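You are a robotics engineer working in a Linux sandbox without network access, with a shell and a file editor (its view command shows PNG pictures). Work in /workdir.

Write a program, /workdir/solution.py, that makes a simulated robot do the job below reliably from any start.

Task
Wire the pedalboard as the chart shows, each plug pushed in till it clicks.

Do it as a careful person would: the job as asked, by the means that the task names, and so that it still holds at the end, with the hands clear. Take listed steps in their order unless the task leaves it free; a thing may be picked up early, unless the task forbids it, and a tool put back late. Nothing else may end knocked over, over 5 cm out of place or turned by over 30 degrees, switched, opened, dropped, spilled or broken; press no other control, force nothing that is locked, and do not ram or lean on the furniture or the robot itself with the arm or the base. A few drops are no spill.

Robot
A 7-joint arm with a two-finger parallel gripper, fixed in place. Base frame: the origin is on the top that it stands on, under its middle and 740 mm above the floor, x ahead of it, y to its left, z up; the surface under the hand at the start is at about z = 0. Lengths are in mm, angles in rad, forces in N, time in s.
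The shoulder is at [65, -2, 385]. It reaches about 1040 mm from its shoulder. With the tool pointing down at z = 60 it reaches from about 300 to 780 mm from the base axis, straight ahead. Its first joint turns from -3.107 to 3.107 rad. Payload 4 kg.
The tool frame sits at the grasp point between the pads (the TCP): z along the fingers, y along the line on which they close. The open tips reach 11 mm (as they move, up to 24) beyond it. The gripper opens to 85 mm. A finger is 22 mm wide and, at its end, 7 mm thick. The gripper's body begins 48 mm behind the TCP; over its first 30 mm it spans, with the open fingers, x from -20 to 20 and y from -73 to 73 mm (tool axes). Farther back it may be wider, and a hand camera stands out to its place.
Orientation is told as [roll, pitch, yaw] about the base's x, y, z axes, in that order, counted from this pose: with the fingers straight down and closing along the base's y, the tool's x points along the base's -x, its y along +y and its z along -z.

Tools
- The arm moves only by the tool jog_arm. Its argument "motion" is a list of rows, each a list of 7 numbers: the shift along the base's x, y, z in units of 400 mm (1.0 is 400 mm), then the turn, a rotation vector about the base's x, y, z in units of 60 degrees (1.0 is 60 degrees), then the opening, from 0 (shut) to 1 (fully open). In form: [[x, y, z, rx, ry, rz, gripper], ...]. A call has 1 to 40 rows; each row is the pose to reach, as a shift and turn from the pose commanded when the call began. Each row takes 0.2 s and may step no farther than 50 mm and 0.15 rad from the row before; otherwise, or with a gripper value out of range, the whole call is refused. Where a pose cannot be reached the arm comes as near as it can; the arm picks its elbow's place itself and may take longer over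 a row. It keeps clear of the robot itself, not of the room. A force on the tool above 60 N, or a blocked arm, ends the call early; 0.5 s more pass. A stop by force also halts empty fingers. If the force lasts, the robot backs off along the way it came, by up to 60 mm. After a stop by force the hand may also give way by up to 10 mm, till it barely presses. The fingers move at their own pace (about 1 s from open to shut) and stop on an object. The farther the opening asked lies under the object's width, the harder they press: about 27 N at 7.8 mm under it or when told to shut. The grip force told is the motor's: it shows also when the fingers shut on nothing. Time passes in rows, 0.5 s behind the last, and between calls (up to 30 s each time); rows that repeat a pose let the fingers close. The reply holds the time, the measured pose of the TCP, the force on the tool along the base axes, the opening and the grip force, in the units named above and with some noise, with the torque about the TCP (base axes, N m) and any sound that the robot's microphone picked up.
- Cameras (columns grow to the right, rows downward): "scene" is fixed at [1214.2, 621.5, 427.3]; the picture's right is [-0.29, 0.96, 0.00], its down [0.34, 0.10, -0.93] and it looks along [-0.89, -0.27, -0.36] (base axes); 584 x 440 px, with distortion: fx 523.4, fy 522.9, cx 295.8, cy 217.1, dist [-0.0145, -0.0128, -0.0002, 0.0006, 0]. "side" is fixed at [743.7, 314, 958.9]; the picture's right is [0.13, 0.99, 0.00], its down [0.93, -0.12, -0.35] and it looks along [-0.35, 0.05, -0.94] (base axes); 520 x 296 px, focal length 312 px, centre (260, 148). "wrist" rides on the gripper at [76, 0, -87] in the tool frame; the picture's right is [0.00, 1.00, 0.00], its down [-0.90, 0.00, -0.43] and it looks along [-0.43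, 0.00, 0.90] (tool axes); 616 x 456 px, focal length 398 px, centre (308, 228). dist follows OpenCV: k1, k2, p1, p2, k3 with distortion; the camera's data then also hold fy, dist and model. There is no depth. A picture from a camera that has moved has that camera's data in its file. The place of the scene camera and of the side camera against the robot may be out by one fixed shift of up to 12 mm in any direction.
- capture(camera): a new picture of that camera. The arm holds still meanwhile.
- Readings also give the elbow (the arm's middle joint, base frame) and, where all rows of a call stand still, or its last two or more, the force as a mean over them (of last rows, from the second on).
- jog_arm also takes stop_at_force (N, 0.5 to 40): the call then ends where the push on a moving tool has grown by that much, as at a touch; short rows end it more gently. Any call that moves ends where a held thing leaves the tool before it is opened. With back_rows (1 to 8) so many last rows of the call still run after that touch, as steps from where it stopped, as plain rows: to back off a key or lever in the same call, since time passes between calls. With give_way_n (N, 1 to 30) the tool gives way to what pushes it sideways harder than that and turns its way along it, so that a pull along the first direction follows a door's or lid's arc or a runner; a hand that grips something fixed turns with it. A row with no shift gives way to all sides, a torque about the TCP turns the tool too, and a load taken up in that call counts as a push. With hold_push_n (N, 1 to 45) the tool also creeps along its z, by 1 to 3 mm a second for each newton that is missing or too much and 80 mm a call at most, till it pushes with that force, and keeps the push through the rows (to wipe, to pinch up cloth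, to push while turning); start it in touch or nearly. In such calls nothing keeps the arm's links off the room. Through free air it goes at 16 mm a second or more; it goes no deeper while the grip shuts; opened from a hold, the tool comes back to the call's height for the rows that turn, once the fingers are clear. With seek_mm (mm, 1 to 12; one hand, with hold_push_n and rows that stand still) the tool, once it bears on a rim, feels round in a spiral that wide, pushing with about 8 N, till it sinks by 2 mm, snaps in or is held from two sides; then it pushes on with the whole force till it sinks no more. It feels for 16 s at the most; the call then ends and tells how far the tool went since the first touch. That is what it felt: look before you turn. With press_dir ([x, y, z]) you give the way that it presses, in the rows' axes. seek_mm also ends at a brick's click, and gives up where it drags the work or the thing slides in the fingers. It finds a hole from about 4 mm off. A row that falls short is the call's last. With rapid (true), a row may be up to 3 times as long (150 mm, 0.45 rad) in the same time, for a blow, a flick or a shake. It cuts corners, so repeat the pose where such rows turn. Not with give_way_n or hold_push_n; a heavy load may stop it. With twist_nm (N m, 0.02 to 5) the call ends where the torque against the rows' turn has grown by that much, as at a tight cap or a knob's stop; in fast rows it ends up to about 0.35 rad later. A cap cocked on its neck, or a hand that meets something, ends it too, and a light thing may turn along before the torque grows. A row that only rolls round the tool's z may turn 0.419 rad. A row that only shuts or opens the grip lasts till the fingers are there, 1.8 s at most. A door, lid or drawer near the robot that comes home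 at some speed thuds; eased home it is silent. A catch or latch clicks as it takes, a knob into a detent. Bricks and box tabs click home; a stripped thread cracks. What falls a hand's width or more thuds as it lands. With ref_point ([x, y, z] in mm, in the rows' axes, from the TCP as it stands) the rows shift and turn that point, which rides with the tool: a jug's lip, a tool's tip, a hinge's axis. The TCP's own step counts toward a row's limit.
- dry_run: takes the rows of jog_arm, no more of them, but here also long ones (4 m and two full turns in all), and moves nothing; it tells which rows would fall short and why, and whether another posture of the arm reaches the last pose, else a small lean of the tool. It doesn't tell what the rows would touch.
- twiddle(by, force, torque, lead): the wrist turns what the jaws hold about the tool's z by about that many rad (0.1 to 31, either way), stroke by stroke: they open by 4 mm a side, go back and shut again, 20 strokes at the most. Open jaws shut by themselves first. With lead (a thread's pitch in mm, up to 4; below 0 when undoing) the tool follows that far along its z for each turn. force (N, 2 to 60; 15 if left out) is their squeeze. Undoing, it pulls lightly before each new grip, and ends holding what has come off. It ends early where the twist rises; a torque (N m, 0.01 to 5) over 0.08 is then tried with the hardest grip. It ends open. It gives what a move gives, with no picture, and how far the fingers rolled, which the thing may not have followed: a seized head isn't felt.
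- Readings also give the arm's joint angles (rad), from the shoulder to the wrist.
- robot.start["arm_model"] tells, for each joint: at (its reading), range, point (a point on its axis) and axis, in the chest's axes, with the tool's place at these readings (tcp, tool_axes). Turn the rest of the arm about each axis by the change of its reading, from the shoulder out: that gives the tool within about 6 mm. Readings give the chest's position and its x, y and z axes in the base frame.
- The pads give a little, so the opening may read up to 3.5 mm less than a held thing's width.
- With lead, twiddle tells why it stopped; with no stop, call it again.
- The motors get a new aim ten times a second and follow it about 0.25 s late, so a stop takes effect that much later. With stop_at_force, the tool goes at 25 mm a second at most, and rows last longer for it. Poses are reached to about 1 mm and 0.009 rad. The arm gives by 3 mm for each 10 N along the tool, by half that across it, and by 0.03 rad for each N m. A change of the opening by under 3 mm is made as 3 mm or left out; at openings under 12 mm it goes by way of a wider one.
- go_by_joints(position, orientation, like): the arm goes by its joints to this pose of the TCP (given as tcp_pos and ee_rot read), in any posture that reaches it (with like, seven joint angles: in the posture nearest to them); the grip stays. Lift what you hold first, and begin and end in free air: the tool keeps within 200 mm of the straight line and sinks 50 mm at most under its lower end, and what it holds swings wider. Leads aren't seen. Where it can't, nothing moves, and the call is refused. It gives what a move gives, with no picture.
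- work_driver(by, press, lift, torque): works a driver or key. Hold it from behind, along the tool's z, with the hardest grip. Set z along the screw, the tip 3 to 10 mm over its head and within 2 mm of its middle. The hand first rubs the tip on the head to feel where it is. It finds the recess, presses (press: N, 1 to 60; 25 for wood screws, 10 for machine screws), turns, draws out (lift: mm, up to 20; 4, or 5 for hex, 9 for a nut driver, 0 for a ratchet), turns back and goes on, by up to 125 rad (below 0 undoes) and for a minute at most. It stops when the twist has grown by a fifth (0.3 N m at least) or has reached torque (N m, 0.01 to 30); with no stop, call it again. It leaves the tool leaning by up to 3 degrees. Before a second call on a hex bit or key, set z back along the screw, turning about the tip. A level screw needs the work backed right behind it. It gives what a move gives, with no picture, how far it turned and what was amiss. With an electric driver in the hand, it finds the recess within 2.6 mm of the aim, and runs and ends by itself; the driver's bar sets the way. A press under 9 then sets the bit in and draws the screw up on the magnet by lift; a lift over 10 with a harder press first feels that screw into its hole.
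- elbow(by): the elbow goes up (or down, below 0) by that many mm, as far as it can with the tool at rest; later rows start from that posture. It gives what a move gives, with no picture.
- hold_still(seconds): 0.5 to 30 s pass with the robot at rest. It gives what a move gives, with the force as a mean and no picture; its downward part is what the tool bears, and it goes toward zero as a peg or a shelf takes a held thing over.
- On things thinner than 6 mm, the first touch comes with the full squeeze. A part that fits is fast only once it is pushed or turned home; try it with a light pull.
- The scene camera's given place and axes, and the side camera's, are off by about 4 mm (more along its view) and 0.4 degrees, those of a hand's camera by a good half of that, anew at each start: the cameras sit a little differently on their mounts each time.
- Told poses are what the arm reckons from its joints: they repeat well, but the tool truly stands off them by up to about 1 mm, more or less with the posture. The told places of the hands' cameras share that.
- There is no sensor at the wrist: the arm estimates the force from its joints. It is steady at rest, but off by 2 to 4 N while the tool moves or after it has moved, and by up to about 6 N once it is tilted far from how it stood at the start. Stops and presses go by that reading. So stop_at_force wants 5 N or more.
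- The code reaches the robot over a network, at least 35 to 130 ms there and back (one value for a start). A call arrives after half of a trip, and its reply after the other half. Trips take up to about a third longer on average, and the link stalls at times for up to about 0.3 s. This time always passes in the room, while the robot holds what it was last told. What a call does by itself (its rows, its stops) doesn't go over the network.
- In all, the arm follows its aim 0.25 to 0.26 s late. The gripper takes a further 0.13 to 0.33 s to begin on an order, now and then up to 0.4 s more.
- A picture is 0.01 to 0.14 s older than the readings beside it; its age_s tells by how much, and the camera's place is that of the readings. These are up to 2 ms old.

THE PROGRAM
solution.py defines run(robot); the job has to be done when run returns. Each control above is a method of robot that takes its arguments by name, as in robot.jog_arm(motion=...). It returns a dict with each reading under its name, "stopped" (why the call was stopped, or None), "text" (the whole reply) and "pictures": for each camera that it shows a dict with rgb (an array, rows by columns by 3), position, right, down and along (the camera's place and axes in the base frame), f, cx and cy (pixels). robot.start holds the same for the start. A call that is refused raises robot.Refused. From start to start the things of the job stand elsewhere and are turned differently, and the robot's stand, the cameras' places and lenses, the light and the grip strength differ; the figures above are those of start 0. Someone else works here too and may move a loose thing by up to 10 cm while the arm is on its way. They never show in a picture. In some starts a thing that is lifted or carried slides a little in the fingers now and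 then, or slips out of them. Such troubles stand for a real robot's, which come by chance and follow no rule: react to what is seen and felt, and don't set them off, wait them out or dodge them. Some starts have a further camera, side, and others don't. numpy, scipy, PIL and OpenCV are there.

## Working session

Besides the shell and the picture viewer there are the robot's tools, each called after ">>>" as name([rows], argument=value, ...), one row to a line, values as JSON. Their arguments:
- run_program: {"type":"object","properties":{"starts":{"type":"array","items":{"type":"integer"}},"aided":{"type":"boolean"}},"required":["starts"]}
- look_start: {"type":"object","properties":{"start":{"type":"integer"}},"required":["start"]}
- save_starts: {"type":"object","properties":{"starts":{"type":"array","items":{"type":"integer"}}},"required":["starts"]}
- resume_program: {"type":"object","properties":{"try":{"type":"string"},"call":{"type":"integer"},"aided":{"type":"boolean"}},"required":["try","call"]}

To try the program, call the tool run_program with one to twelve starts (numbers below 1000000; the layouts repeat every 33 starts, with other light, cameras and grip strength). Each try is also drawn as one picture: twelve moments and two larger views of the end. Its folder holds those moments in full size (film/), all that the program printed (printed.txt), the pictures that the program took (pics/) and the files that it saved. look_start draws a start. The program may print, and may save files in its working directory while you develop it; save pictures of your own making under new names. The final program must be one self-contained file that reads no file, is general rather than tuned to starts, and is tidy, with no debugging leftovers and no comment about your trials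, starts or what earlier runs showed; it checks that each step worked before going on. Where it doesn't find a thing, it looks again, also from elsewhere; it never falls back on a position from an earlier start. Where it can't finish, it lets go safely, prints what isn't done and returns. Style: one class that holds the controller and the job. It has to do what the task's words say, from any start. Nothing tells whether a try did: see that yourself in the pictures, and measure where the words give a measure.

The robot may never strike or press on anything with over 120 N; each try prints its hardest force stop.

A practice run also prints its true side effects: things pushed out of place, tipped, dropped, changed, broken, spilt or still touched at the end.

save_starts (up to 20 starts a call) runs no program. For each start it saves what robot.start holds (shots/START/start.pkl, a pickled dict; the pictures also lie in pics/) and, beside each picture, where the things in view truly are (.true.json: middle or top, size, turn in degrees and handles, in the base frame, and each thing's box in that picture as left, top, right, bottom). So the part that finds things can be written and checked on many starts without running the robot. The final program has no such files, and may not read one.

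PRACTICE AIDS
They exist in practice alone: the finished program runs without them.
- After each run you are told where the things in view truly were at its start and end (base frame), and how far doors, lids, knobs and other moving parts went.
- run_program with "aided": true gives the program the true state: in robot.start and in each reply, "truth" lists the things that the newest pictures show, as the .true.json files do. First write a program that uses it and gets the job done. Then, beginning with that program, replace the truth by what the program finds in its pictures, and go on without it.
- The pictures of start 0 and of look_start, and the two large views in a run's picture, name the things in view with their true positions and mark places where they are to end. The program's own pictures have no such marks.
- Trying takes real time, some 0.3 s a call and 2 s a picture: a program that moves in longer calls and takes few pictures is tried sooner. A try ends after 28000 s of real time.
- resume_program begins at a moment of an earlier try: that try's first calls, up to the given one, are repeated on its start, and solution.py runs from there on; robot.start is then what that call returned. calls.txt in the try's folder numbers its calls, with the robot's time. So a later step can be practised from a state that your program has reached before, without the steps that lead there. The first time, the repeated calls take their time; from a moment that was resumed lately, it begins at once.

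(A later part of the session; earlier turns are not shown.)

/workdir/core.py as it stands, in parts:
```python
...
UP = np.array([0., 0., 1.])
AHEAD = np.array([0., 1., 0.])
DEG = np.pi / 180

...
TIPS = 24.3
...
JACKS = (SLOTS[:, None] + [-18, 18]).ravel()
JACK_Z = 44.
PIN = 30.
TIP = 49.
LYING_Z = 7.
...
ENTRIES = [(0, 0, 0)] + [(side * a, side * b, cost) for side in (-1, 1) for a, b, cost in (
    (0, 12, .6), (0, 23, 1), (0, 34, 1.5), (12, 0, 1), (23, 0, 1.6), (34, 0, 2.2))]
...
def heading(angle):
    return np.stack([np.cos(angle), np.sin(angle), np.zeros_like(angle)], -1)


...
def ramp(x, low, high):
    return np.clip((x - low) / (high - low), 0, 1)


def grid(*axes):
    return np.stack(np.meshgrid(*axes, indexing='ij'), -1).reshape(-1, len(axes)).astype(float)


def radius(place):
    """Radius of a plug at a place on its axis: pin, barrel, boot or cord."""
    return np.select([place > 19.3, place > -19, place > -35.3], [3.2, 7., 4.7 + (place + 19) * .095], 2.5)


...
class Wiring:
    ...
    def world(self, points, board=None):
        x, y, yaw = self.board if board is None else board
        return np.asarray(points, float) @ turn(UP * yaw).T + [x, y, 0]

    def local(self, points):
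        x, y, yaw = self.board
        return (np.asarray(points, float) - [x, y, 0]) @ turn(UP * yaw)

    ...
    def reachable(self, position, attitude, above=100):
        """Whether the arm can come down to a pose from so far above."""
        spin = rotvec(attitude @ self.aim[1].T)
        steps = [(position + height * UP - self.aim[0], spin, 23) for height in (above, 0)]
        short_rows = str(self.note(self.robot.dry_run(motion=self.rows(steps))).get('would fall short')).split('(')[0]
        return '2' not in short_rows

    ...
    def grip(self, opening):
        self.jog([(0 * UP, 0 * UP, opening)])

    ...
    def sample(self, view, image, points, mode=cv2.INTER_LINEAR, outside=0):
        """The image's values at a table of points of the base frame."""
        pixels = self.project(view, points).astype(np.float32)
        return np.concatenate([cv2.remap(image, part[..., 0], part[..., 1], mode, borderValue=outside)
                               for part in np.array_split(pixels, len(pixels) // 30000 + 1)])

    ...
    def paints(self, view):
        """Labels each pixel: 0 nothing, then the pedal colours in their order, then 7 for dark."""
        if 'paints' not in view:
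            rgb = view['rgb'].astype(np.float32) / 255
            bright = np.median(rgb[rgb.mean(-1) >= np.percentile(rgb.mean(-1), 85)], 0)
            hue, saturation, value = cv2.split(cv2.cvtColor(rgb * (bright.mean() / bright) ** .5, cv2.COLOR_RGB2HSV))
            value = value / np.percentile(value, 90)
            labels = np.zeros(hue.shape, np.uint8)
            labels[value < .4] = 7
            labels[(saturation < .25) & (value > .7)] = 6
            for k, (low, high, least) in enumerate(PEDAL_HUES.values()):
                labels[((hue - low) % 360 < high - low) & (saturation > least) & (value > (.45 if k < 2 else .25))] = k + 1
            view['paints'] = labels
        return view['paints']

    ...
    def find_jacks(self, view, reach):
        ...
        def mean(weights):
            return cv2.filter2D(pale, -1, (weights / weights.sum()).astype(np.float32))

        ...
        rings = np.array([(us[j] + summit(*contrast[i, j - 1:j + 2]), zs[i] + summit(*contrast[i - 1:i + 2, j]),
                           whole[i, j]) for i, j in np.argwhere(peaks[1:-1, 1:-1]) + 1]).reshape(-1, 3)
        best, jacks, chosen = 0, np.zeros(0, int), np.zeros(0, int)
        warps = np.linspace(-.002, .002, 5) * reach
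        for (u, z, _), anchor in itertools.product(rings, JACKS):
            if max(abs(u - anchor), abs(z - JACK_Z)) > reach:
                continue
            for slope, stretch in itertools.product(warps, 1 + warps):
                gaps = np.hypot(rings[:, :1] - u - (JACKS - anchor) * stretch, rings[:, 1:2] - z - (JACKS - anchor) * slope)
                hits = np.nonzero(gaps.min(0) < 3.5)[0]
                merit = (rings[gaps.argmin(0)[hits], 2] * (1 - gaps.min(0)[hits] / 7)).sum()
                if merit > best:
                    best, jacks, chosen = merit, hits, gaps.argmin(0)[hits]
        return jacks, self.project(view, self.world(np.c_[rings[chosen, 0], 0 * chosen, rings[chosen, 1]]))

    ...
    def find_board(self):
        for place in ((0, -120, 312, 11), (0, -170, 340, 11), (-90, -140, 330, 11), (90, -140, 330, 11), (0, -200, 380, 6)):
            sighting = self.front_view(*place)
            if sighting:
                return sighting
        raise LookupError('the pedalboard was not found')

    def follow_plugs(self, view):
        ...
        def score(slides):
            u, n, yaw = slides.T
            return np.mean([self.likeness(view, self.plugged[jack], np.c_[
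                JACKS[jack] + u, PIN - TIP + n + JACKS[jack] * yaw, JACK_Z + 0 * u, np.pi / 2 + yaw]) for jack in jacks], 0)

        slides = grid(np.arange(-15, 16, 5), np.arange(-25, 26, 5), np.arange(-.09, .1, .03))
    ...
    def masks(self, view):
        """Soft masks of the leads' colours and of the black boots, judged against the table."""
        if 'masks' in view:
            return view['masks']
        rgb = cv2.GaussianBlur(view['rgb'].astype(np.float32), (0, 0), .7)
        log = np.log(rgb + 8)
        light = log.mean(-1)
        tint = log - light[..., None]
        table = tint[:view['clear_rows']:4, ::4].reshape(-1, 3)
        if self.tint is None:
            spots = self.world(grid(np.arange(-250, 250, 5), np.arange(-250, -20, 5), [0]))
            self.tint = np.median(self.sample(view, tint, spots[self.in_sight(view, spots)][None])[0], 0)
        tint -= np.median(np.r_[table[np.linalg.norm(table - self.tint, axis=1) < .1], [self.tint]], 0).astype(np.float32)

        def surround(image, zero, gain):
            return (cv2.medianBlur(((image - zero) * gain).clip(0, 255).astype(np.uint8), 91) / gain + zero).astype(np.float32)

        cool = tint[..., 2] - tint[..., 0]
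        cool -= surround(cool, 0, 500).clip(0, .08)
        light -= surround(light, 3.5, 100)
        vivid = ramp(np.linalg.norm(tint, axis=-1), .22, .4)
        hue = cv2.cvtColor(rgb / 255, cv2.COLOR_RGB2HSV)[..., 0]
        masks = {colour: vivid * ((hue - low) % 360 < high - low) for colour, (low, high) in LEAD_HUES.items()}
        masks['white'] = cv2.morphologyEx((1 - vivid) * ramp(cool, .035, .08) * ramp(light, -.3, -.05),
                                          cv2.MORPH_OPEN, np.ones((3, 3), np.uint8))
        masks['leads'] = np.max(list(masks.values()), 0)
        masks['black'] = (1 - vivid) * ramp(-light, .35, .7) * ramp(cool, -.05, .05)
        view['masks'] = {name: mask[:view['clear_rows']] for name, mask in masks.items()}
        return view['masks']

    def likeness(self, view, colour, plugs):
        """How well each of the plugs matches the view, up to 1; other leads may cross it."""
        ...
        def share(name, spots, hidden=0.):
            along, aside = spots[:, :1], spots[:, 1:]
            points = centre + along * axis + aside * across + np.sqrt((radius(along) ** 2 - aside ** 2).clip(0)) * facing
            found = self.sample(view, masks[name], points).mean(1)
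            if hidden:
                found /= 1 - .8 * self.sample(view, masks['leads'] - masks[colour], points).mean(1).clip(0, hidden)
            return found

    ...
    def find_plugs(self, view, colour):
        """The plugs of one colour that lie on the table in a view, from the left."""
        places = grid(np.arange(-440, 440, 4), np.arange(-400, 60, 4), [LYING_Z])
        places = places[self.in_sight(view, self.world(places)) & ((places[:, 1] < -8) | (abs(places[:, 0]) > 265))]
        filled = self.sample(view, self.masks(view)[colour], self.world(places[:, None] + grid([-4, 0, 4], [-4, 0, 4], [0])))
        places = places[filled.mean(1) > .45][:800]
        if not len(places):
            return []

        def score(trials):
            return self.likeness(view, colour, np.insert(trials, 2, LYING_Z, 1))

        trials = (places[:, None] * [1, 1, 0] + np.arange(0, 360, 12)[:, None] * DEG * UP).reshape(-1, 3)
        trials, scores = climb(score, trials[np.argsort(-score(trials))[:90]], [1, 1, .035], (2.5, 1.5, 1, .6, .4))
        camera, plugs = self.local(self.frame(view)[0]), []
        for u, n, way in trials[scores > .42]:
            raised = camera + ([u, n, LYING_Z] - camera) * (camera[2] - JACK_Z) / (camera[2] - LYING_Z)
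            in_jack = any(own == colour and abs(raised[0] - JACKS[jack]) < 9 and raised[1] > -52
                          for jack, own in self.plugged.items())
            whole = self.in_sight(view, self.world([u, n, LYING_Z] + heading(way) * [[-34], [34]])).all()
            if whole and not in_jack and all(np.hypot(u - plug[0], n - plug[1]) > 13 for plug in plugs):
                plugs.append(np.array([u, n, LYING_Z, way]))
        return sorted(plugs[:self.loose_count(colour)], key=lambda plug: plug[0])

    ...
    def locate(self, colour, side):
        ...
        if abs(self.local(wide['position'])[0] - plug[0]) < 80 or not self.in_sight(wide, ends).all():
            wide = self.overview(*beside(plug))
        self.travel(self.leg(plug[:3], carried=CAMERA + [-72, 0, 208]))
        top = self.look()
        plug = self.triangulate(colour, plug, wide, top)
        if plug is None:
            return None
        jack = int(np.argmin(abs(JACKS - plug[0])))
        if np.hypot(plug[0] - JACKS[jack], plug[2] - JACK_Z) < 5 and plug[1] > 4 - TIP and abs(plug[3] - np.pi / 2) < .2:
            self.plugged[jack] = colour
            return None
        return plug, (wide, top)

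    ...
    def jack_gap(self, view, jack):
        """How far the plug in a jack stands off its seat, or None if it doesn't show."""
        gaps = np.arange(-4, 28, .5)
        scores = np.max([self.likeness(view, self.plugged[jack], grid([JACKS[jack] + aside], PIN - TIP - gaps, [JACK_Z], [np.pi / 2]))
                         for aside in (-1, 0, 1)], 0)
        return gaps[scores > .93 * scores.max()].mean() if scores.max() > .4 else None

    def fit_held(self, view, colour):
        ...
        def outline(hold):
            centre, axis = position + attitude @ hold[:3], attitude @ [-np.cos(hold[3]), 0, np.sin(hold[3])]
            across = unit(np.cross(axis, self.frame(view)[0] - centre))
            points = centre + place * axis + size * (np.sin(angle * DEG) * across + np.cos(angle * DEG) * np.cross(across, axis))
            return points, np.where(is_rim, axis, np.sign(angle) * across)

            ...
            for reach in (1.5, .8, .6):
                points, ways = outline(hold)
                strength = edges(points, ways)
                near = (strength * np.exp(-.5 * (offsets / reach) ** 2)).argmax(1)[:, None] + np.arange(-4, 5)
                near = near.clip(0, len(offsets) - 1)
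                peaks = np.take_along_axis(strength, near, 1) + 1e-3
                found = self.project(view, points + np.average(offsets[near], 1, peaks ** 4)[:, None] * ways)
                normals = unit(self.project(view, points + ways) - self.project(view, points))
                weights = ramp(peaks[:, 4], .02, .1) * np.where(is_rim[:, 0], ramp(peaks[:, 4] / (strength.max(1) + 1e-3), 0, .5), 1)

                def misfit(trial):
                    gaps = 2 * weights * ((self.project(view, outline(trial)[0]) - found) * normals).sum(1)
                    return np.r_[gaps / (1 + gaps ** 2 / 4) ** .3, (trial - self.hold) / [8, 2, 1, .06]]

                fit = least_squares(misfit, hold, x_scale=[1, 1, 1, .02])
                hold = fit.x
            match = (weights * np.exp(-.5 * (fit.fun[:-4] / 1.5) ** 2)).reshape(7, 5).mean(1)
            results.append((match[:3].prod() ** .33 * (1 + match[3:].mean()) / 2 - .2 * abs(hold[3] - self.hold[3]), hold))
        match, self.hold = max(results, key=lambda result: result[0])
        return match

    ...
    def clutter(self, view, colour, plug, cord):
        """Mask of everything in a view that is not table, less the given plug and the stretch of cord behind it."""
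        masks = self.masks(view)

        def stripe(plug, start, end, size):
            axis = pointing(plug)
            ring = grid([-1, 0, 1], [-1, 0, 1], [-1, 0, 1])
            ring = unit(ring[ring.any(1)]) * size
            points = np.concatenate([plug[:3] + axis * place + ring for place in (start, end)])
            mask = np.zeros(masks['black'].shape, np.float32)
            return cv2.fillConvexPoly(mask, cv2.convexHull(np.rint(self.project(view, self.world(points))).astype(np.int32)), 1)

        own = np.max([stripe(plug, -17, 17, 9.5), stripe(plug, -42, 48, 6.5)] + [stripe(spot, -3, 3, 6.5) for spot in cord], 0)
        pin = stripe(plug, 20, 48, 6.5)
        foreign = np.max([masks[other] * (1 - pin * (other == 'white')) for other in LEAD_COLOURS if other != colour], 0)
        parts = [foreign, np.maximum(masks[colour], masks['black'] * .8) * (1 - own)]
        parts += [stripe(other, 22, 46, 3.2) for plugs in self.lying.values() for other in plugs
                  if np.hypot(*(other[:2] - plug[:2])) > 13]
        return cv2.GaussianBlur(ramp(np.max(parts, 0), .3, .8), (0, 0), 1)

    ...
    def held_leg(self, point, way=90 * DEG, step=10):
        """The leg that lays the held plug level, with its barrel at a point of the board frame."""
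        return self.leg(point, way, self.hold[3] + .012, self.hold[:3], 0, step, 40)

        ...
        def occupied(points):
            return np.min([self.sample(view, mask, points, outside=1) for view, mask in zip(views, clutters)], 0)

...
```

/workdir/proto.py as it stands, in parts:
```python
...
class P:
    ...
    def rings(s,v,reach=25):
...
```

```bash
cd /workdir && sed -n 800,1200p core.py
```

```text
            cost += extra + 4 * ramp(-bite, -4.5, 1) + 2 * (size == 7 and not firm) + 10 * (place == 'cord') * lean
            cost += 60 * any(self.collides(position - back * attitude[:, 2], attitude, opening) for back in (0, 20))
            reach = np.linalg.norm(position + attitude @ WRIST - self.shoulder)
            cost += .5 * abs(reach - np.clip(reach, WRIST_REACH[0] - 5, WRIST_REACH[1] + 5))
            beside = opening / 2 + np.array([.5, 3.5, 6.5])
            pads = grid(np.linspace(-11, 11, 7), np.r_[-beside, beside], TIPS - np.array([3, 9]))
            cost += 40 * occupied(position + pads.reshape(-1, 2, 3) @ attitude.T).max(1).mean()
            grips.append(dict(cost=cost, place=place, axis=heading(self.board[2] + spot[3]), stance=(lean, roll, margin),
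                              position=position, attitude=attitude, opening=opening, firm=firm, width=2 * size,
                              rest=lowest(opening / 2) - lowest(size)))
        plans = []
        for grip, (along, aside, detour) in itertools.product(sorted(grips, key=lambda grip: grip['cost'])[:140], ENTRIES):
            place, attitude, opening = grip['place'], grip['attitude'], grip['opening']
            entry = along * grip['axis'] + aside * np.cross(UP, grip['axis'])
            column = grid(np.linspace(-13, 13, 8), np.linspace(-1, 1, 11) * (opening / 2 + 7), TIPS - np.arange(21, 52, 6))
            hanging = occupied(grip['position'] + entry + column.reshape(-1, 6, 3) @ attitude.T).max(1).mean()
            cost = grip['cost'] + detour + 25 * hanging
            cost += sum(.5 * (place != 'cord') + (place == old[0]) + .6 * ((along, aside) == old[1:])
                        + ((place, along, aside) == old) for old in failed)
            if detour and self.collides(grip['position'] + entry + BRUSH_Z * UP, attitude, opening):
                cost += 60
            plans.append(dict(grip, cost=cost, key=(place, along, aside), entry=entry))
        plans.sort(key=lambda plan: plan['cost'])
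        while True:
            plan = plans[0]
            plans = [other for other in plans if other['stance'] != plan['stance']]
            if not plans or self.reachable(plan['position'], plan['attitude']):
                return plan

    def tug(self):
        """Drags the gripped cord back from the board, so that its plug comes out into the open."""
        position, attitude = self.aim
        away = unit(attitude[:, 0] * [1, 1, 0] - .8 * heading(self.board[2] + np.pi / 2))
        self.move((position + 2 * UP, attitude, 0, 4), (position + 70 * away + 3 * UP, attitude, 0, 5), stop_at_force=9)
        self.release()

    def slip_out(self, plug, occupied):
        """Draws a plug just taken back along the table till no cord hangs over its pin."""
        axis = heading(plug[3])
        places = np.arange(12, TIP + 6, 3)
        over = grid(places, np.arange(-9, 10, 3), np.arange(6, 52, 3)) @ [axis, np.cross(UP, axis), UP]
        covered = places[occupied(self.world(plug[:3] + over).reshape(len(places), -1, 3)).max(1) > .5]
        position, attitude = self.aim
        for length in np.arange(TIP + 10 - min(covered, default=TIP + 10), 5, -8):
            goal = position - length * heading(self.board[2] + plug[3]) + 3 * UP
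            if not self.collides(goal, attitude, 14):
                self.move((position + 2 * UP, attitude, 0, 4), (goal, attitude, 0, 5), stop_at_force=9)
                return

    def pick(self, plug, plan):
        """Takes a lying plug by the planned grip; False, with the hand withdrawn, if it isn't in the fingers."""
        position, attitude, opening = plan['position'], plan['attitude'], plan['opening']
        back = attitude[:, 2] / attitude[2, 2]

        def leg(height, entry, step):
            return position + entry + back * height, attitude, opening, step

        above = leg(122 - position[2], plan['entry'], 30)
        self.travel(above)
        self.move(above)
        rest = plan['rest'] + 1
        arrived = self.move(leg(BRUSH_Z, plan['entry'], 5), leg(BRUSH_Z, 0, 5), leg(rest, 0, 3), stop_at_force=8)
        if arrived or np.linalg.norm(self.pose()[0] - position - back * rest) < 2:
            self.move((position, attitude, opening, 5))
            self.grip(0)
            if abs(self.reply['grip_width'] - plan['width'] - .2) < (1 if plan['width'] == 14 else 2.5):
                reached, reached_attitude = self.pose()
                axis = turn(UP * self.board[2]) @ pointing(plug) @ reached_attitude
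                self.hold = np.r_[(self.world(plug[:3]) - reached) @ reached_attitude * [1, 0, 1], np.arctan2(axis[2], -axis[0])]
                return True
        self.release(opening)
        return False

    def holding(self):
        return self.reply['grip_width'] > 5

    def held_leg(self, point, way=90 * DEG, step=10):
        """The leg that lays the held plug level, with its barrel at a point of the board frame."""
        return self.leg(point, way, self.hold[3] + .012, self.hold[:3], 0, step, 40)

    def carry(self, goal, way=90 * DEG):
        """Lifts the held plug clear of the board, takes it over the cords and lowers it to the goal."""
        position, attitude = self.aim
        start = self.local(position + attitude @ self.hold[:3])
        tip = self.local(position + attitude @ (self.hold[:3] + TIP * np.array([-np.cos(self.hold[3]), 0, np.sin(self.hold[3])])))
        used = JACKS[list(self.plugged)]

        def passes(first, second, margin):
            return ((used > min(first, second) - margin) & (used < max(first, second) + margin)).any()

        room = (60 if passes(start[0], tip[0], 14) and start[2] < JACK_Z - 8 else 12) + max(tip[1], start[1])
        out = -heading(self.board[2] + np.pi / 2) * max(room, 0)
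        height = 72 if passes(start[0], goal[0], 28) else max(goal[2] + 8, 28)
        raised = position + out + max(height - start[2], 4) * UP
        turning = raised - heading(self.board[2] + np.pi / 2) * max(start[1] - max(room, 0) + 62, 0)
        legs = [(position + out + 4 * UP, attitude, 0, 8), (raised, attitude, 0, 10), (turning, attitude, 0, 10),
                self.held_leg([goal[0], goal[1], height], way), self.held_leg(goal, way, 5)]
        return self.move(*legs, stop_at_force=11) and self.holding()

    def pull_free(self, plug):
        """Lifts the held plug high and away, so that its cord comes out from under the others."""
        position, attitude = self.aim
        self.move((position + 10 * UP, attitude, 0, 5),
                  self.held_leg([plug[0] - 70, min(plug[1], -90), 250], plug[3]), stop_at_force=7)

    def release(self, opening=22):
        self.hold = None
        self.grip(opening)
        self.withdraw()

    def lay_down(self, goal=None):
        """Lays the held plug on the table, at the goal (u, n) or else right below, and lets go."""
        if goal is not None and self.holding():
            self.carry([*goal, 24])
        for outward in (0, 50):
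            if not self.holding():
                break
            position, attitude = self.aim
            corners = grid([-11, 11], [-18, 18], [TIPS]) @ attitude.T
            drop = min((position + attitude @ self.hold[:3])[2] - LYING_Z, position[2] + corners[:, 2].min()) - 1
            clear = position + outward * unit(position * [1, 1, 0])
            clear -= heading(self.board[2] + np.pi / 2) * max(self.local(clear)[1] + 80, 0) * (goal is None)
            self.move((clear, attitude, 0, 8), (clear - drop * UP, attitude, 0, 4), stop_at_force=7)
            if self.pose()[0][2] < position[2] - drop + 10:
                break
        self.release()

    def free_spot(self, plug, occupied, low, high):
        """A place (u, n) between low and high where a plug can lie clear of the others and in easy reach."""
        def cost(spot):
            point = np.array([*spot, LYING_Z])
            crowd = occupied(self.world(point + grid(np.arange(-20, 21, 4), np.arange(-34, 48, 4), [0]))[:, None]).mean()
            roll = np.arcsin(self.attitude(point, 90 * DEG, 10 * DEG, 21 * UP)[2, 1])
            return 15 * crowd + (roll / (10 * DEG)) ** 2 + np.hypot(*(spot - plug[:2])) / 100

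        spots = sorted(grid(np.arange(low, high + 1, 10), np.arange(-150, -74, 15)), key=cost)
        return next((spot for spot in spots[:12] if self.reachable(*self.held_leg([*spot, LYING_Z])[:2], 22)), spots[0])

    # ---- Plugging in

    def push(self, depth):
        """Pushes the held plug on from the given depth, yielding sideways, till it clicks or is at its end."""
        ahead, start = heading(self.board[2] + np.pi / 2), self.pose()[0]
        self.heard.clear()
        sent, step = 0, PIN + 5 - depth
        while True:
            moving = self.nudge(ahead * step, 4, give_way_n=3)
            sent, step = sent + step, 2.5
            gone = (self.pose()[0] - start) @ ahead
            clicked = any('snap' in sound or 'click' in sound for sound in self.heard)
            force = -ahead @ self.reply['contact_force']
            if clicked or not moving or depth + gone > PIN + 6 or force > (21 if depth + gone > PIN - 4 else 24):
                break
            if sent - gone > 24:
                break
        if moving:
            self.nudge(-ahead * max(sent - gone - 1, 0), 6)
        self.aim = self.pose()
        return clicked

    def insert(self, colour, jack):
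        """Takes the held plug to a jack and pushes it in; the hand ends empty and withdrawn."""
        def at(depth, miss=(0, 0)):
            return np.array([JACKS[jack] + miss[0], depth - TIP, JACK_Z + miss[1]])

        if not self.carry(at(-15)):
            return self.lay_down()
        taken = self.hold
        for miss in ((0, 0), (0, 0), (0, -2.5), (0, 2.5)):
            view, self.hold = self.look(), taken
            if not self.faces(view, jack) or self.fit_held(view, colour) < .3 or self.fouled(view, colour, jack):
                break
            if not -8 * DEG < self.hold[3] < 30 * DEG or self.hold[2] > TIPS + .5:
                break
            position, attitude, _, _ = self.held_leg(at(PIN / 2, miss))
            ahead = heading(self.board[2] + np.pi / 2)
            position = position - ahead * PIN / 2
            self.move((position - 7 * ahead, attitude, 0, 5))
            reached, reached_attitude = self.pose()
            self.move((self.aim[0] + position - 4 * ahead - reached, attitude @ reached_attitude.T @ self.aim[1], 0, 5))
            self.nudge(16 * ahead, 3, stop_at_force=7)
            depth = (self.pose()[0] - position) @ ahead
            if not self.holding():
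                break
            if depth > 7.5:
                self.plugged[jack] = colour
                if self.push(depth):
                    self.clicked.add(jack)
                return self.release()
            self.aim = self.pose()
            self.move(self.held_leg(at(-15), step=5))
        self.lay_down()

    def press_home(self, jack, gap):
        """Takes hold of a plug that stands in its jack and pushes it home; draws it out if it won't go."""
        point, carried = np.array([JACKS[jack], PIN - TIP - gap - 4, JACK_Z]), 12 * UP
        position, attitude, _, _ = self.leg(point, lean=8 * DEG, carried=carried)
        back = attitude[:, 2] / attitude[2, 2]
        above = position + 70 * back, attitude, 23, 30
        self.travel(above)
        self.move(above)
        if self.move((position, attitude, 23, 4), stop_at_force=8):
            self.grip(0)
        if abs(self.reply['grip_width'] - 14.2) > 1:
            return self.release()
        if self.push(PIN - gap):
            self.clicked.add(jack)
            return self.release()
        if self.nudge(-heading(self.board[2] + np.pi / 2) * (PIN + 12), 4, stop_at_force=6 if gap < 2 else 14):
            del self.plugged[jack]
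            self.hold = np.r_[carried + [-4, 0, 0], 8 * DEG]
            return self.lay_down()
        if gap < 2:
            self.clicked.add(jack)
        self.aim = self.pose()
        self.release()

    # ---- The job

    def fetch(self, colour, side, failed):
        """Picks up a loose plug; returns it, whether the grip will do for plugging in, and the obstacle map."""
        located = self.locate(colour, side)
        if not located:
            return None
        plug, views = located
        cord = self.trace_cord(views[-1], colour, plug)
        clutters = [self.clutter(view, colour, plug, cord) for view in views]

        def occupied(points):
            return np.min([self.sample(view, mask, points, outside=1) for view, mask in zip(views, clutters)], 0)

        plan = self.plan_grip(plug, cord, occupied, failed)
        if not self.pick(plug, plan):
            failed.append(plan['key'])
        elif plan['key'][0] == 'cord':
            self.tug()
            failed.clear()
        else:
            self.slip_out(plug, occupied)
            return plug, plan['firm'], occupied
        return None

    def set_aside(self, colour, edge):
        """Moves a lead to the left of the given u, where the cords of the others won't hang over it."""
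        failed = []
        for _ in range(5):
            plugs = self.lying[colour]
            if plugs[-1][0] < edge - 12:
                return
            side, limit = (0, edge - 70) if len(plugs) > 1 and plugs[0][0] > edge - 55 else (-1, edge - 25)
            taken = self.fetch(colour, side, failed)
            if taken:
                self.lay_down(self.free_spot(taken[0], taken[2], limit - 10, limit))
                self.overview(limit + 80)

    def plug_in(self, colour, side, jack, stays_left):
        """Gets a plug of the lead clicked into the jack, mending whatever goes amiss on the way."""
        failed = []
        for _ in range(8):
            if jack in self.plugged and jack not in self.clicked:
                view = self.overview(JACKS[jack], -100, 230)
                gap = self.jack_gap(view, jack) if jack in self.plugged else None
                if gap is None:
                    self.plugged.pop(jack, None)
                else:
                    self.press_home(jack, gap)
            elif jack not in self.plugged:
                taken = self.fetch(colour, side, failed)
                if taken and taken[1]:
                    if stays_left and colour not in self.plugged.values():
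                        self.pull_free(taken[0])
                    self.insert(colour, jack)
                elif taken:
                    plug, _, occupied = taken
                    used = JACKS[list(self.plugged) or [jack]]
                    if JACKS[jack] > used.min() and stays_left and colour in self.plugged.values():
                        span = JACKS[jack] - 20, JACKS[jack] + 20
                    else:
                        span = (used.min() - 70, used.min() - 30) if stays_left else (used.max() + 45, used.max() + 145)
                    self.lay_down(self.free_spot(plug, occupied, *span))
            if jack in self.clicked:
                return

    def inspect(self):
        """Looks along the jacks and forgets the click of every plug that stands off its seat."""
        for u in (-125, 0, 125):
            view = self.overview(u, -105, 240)
            for jack in list(self.clicked):
                gap = self.jack_gap(view, jack) if abs(JACKS[jack] - u) < 70 else None
                if gap is not None and gap > 4:
                    self.clicked.discard(jack)

    def plan_steps(self, lines):
        """Short lines go in from the left, each with the next lead; the longest goes last, over the others."""
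        for place in ((0, -190, 410), (-130, -190), (130, -190), (0, -290, 400)):
            if sum(len(plugs) for plugs in self.lying.values()) < 2 * len(lines):
                self.overview(*place)
        colours = sorted(self.lying, key=lambda colour: np.mean(self.lying[colour], 0)[0])
        if len(colours) < len(lines):
            raise LookupError('too few leads were found')
        *short, longest = sorted(lines, key=lambda line: (line[1] - line[0], line[0]))
        steps = [(colour, 0, jack, False) for colour, line in zip(colours[1:], short) for jack in line]
        return steps + [(colours[0], -1, jack, True) for jack in longest[::-1]]

    def wire(self, steps):
        for _ in range(3):
            for colour, side, jack, stays_left in steps:
                if jack not in self.clicked:
                    self.plug_in(colour, side, jack, stays_left)
            self.inspect()
            if len(self.clicked) == len(steps):
                return

    def run(self):
        lines = []
        try:
            lines = self.survey()
            steps = self.plan_steps(lines)
            self.set_aside(steps[-1][0], JACKS[min(lines)[0]])
            self.wire(steps)
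        except (LookupError, ValueError, cv2.error, self.robot.Refused) as trouble:
            print('Stopped early:', trouble)
            if self.hold is not None:
                self.lay_down()
        missing = [jack for line in lines for jack in line if jack not in self.clicked]
        for jack in missing:
            print(f"Not done: {('IN', 'OUT')[jack % 2]} of the {PEDAL_COLOURS[self.pedals[jack // 2]]} pedal.")
        if not lines:
            print('Not done: no lead is plugged in.')
        elif not missing:
            print('All plugs have clicked in.')


def run(robot):
    Wiring(robot).run()
```

```bash
cd /workdir && awk 'length>120{print FILENAME": "FNR": "length}' core.py; python3 -m pyflakes core.py 2>&1 | head; python3 - <<'E'
import ast,re
src=open('core.py').read()
t=ast.parse(src)
names=[n.name for n in ast.walk(t) if isinstance(n,ast.FunctionDef)]
consts=[x.id for n in t.body if isinstance(n,ast.Assign) for x in n.targets]
for n in names+consts:
    c=len(re.findall(r'\b'+n+r'\b',src))
    if c<2: print('unused',n)
print([w for w in ('truth','open(','imwrite','pickle','trial ','start 0') if w in src])
E
cp core.py core_v5.py; cp core.py solution.py; python3 -c "import solution; print('ok')"; python3 -c "
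for k,l in enumerate([11,15,16,20,22,24,28,30,32,3,7,13]): s=550011+33*7*k+l; print(s,s%33,end='; ')"
```

```text
core.py: 282: 123
core.py: 346: 124
core.py: 386: 124
core.py: 401: 124
core.py: 515: 122
core.py: 518: 127
core.py: 542: 121
core.py: 558: 125
core.py: 622: 121
core.py: 659: 134
core.py: 679: 129
core.py: 705: 133
core.py: 714: 123
core.py: 764: 128
core.py: 766: 127
core.py: 768: 121
core.py: 807: 121
core.py: 811: 123
core.py: 814: 123
core.py: 868: 129
core.py: 884: 130
core.py: 931: 121
python3.13: No module named pyflakes
unused __init__
unused AHEAD
['trial ']
ok
550022 11; 550257 15; 550489 16; 550724 20; 550957 22; 551190 24; 551425 28; 551658 30; 551891 32; 552093 3; 552328 7; 552565 13; 
```

```bash
cd /workdir && python3 - <<'E'
import ast
src=open('core.py').read()
src=src.replace("AHEAD = np.array([0., 1., 0.])\n","")
before=ast.dump(ast.parse(src))
def r(a,b):
    global src
    assert src.count(a)==1,(src.count(a),a)
    src=src.replace(a,b)
r("labels[((hue - low) % 360 < high - low) & (saturation > least) & (value > (.45 if k < 2 else .25))] = k + 1",
  "labels[((hue - low) % 360 < high - low) & (saturation > least)\n                       & (value > (.45 if k < 2 else .25))] = k + 1")
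r("(JACKS - anchor) * stretch, rings[:, 1:2]","(JACKS - anchor) * stretch,\n                                rings[:, 1:2]")
r("(90, -140, 330, 11), (0, -200, 380, 6)):","(90, -140, 330, 11),\n                      (0, -200, 380, 6)):")
r("""            return np.mean([self.likeness(view, self.plugged[jack], np.c_[
                JACKS[jack] + u, PIN - TIP + n + JACKS[jack] * yaw, JACK_Z + 0 * u, np.pi / 2 + yaw]) for jack in jacks], 0)""",
"""            return np.mean([self.likeness(view, self.plugged[jack], np.c_[
                JACKS[jack] + u, PIN - TIP + n + JACKS[jack] * yaw, JACK_Z + 0 * u, np.pi / 2 + yaw])
                for jack in jacks], 0)""")
r("tint -= np.median(np.r_[table[np.linalg.norm(table - self.tint, axis=1) < .1], [self.tint]], 0).astype(np.float32)",
  "tint -= np.median(np.r_[table[np.linalg.norm(table - self.tint, axis=1) < .1], [self.tint]],\n                          0).astype(np.float32)")
r("return (cv2.medianBlur(((image - zero) * gain).clip(0, 255).astype(np.uint8), 91) / gain + zero).astype(np.float32)",
  "return (cv2.medianBlur(((image - zero) * gain).clip(0, 255).astype(np.uint8), 91) / gain\n                    + zero).astype(np.float32)")
r("points = centre + along * axis + aside * across + np.sqrt((radius(along) ** 2 - aside ** 2).clip(0)) * facing",
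  "points = (centre + along * axis + aside * across\n                      + np.sqrt((radius(along) ** 2 - aside ** 2).clip(0)) * facing)")
r("filled = self.sample(view, self.masks(view)[colour], self.world(","filled = self.sample(view, self.masks(view)[colour],\n                             self.world(")
r("if np.hypot(plug[0] - JACKS[jack], plug[2] - JACK_Z) < 5 and plug[1] > 4 - TIP and abs(plug[3] - np.pi / 2) < .2:",
  "if (np.hypot(plug[0] - JACKS[jack], plug[2] - JACK_Z) < 5 and plug[1] > 4 - TIP\n                and abs(plug[3] - np.pi / 2) < .2):")
r("scores = np.max([self.likeness(view, self.plugged[jack], grid([JACKS","scores = np.max([self.likeness(view, self.plugged[jack],\n                                       grid([JACKS")
r("points = centre + place * axis + size * (np.sin(angle * DEG) * across + np.cos(angle * DEG) * np.cross(across, axis))",
  "points = centre + place * axis + size * (np.sin(angle * DEG) * across\n                                                     + np.cos(angle * DEG) * np.cross(across, axis))")
r("weights = ramp(peaks[:, 4], .02, .1) * np.where(is_rim[:, 0], ramp(","weights = ramp(peaks[:, 4], .02, .1) * np.where(\n                    is_rim[:, 0], ramp(")
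r("(1 + match[3:].mean()) / 2 - .2 * abs(hold[3] - self.hold[3]), hold))","(1 + match[3:].mean()) / 2\n                            - .2 * abs(hold[3] - self.hold[3]), hold))")
r("return cv2.fillConvexPoly(mask, cv2.convexHull(np.rint(","return cv2.fillConvexPoly(\n                mask, cv2.convexHull(np.rint(")
r("stripe(plug, -42, 48, 6.5)] + [stripe(spot","stripe(plug, -42, 48, 6.5)]\n                     + [stripe(spot")
r("foreign = np.max([masks[other] * (1 - pin * (other == 'white')) for other","foreign = np.max([masks[other] * (1 - pin * (other == 'white'))\n                          for other")
r("axis=heading(self.board[2] + spot[3]), stance=(lean, roll, margin),\n                              position=position, attitude=attitude, opening=opening, firm=firm, width=2 * size,\n                              rest=",
  "axis=heading(self.board[2] + spot[3]),\n                              stance=(lean, roll, margin), position=position, attitude=attitude, opening=opening,\n                              firm=firm, width=2 * size, rest=")
r("in itertools.product(sorted(grips, key=lambda grip: grip['cost'])[:140], ENTRIES):","in itertools.product(\n                sorted(grips, key=lambda grip: grip['cost'])[:140], ENTRIES):")
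r("np.linspace(-1, 1, 11) * (opening / 2 + 7), TIPS","np.linspace(-1, 1, 11) * (opening / 2 + 7),\n                          TIPS")
r("reached_attitude * [1, 0, 1], np.arctan2","reached_attitude * [1, 0, 1],\n                                  np.arctan2")
r("tip = self.local(position + attitude @ (self.hold[:3] + TIP * np.array(","tip = self.local(position + attitude @ (\n            self.hold[:3] + TIP * np.array(")
r("return next((spot for spot in spots[:12] if self.reachable(*self.held_leg([*spot, LYING_Z])[:2], 22)), spots[0])",
  "return next((spot for spot in spots[:12] if self.reachable(*self.held_leg([*spot, LYING_Z])[:2], 22)),\n                    spots[0])")
assert ast.dump(ast.parse(src))==before
open('core.py','w').write(src)
print([ (i+1,len(l)) for i,l in enumerate(src.split('\n')) if len(l)>120])
E
cp core.py solution.py; python3 -c "import solution; print('ok')"; md5sum solution.py core.py
```

```text
[(950, 121)]
ok
b37dc19a9d34c8fc1866e41e960d0834  solution.py
b37dc19a9d34c8fc1866e41e960d0834  core.py
```

```bash
cd /workdir && sed -n 948,952p core.py
```

```text
        def cost(spot):
            point = np.array([*spot, LYING_Z])
            crowd = occupied(self.world(point + grid(np.arange(-20, 21, 4), np.arange(-34, 48, 4), [0]))[:, None]).mean()
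            roll = np.arcsin(self.attitude(point, 90 * DEG, 10 * DEG, 21 * UP)[2, 1])
            return 15 * crowd + (roll / (10 * DEG)) ** 2 + np.hypot(*(spot - plug[:2])) / 100
```

```bash
cd /workdir && python3 - <<'E'
src=open('core.py').read()
a="""            crowd = occupied(self.world(point + grid(np.arange(-20, 21, 4), np.arange(-34, 48, 4), [0]))[:, None]).mean()
"""
b="""            patch = point + grid(np.arange(-20, 21, 4), np.arange(-34, 48, 4), [0])
            crowd = occupied(self.world(patch)[:, None]).mean()
"""
assert src.count(a)==1
open('core.py','w').write(src.replace(a,b))
E
cp core.py solution.py; cp core.py core_v6.py; python3 -c "import solution; print('ok')"; md5sum solution.py
```

```text
ok
16120a1b1f21110da38c8ef80b3b329a  solution.py
```

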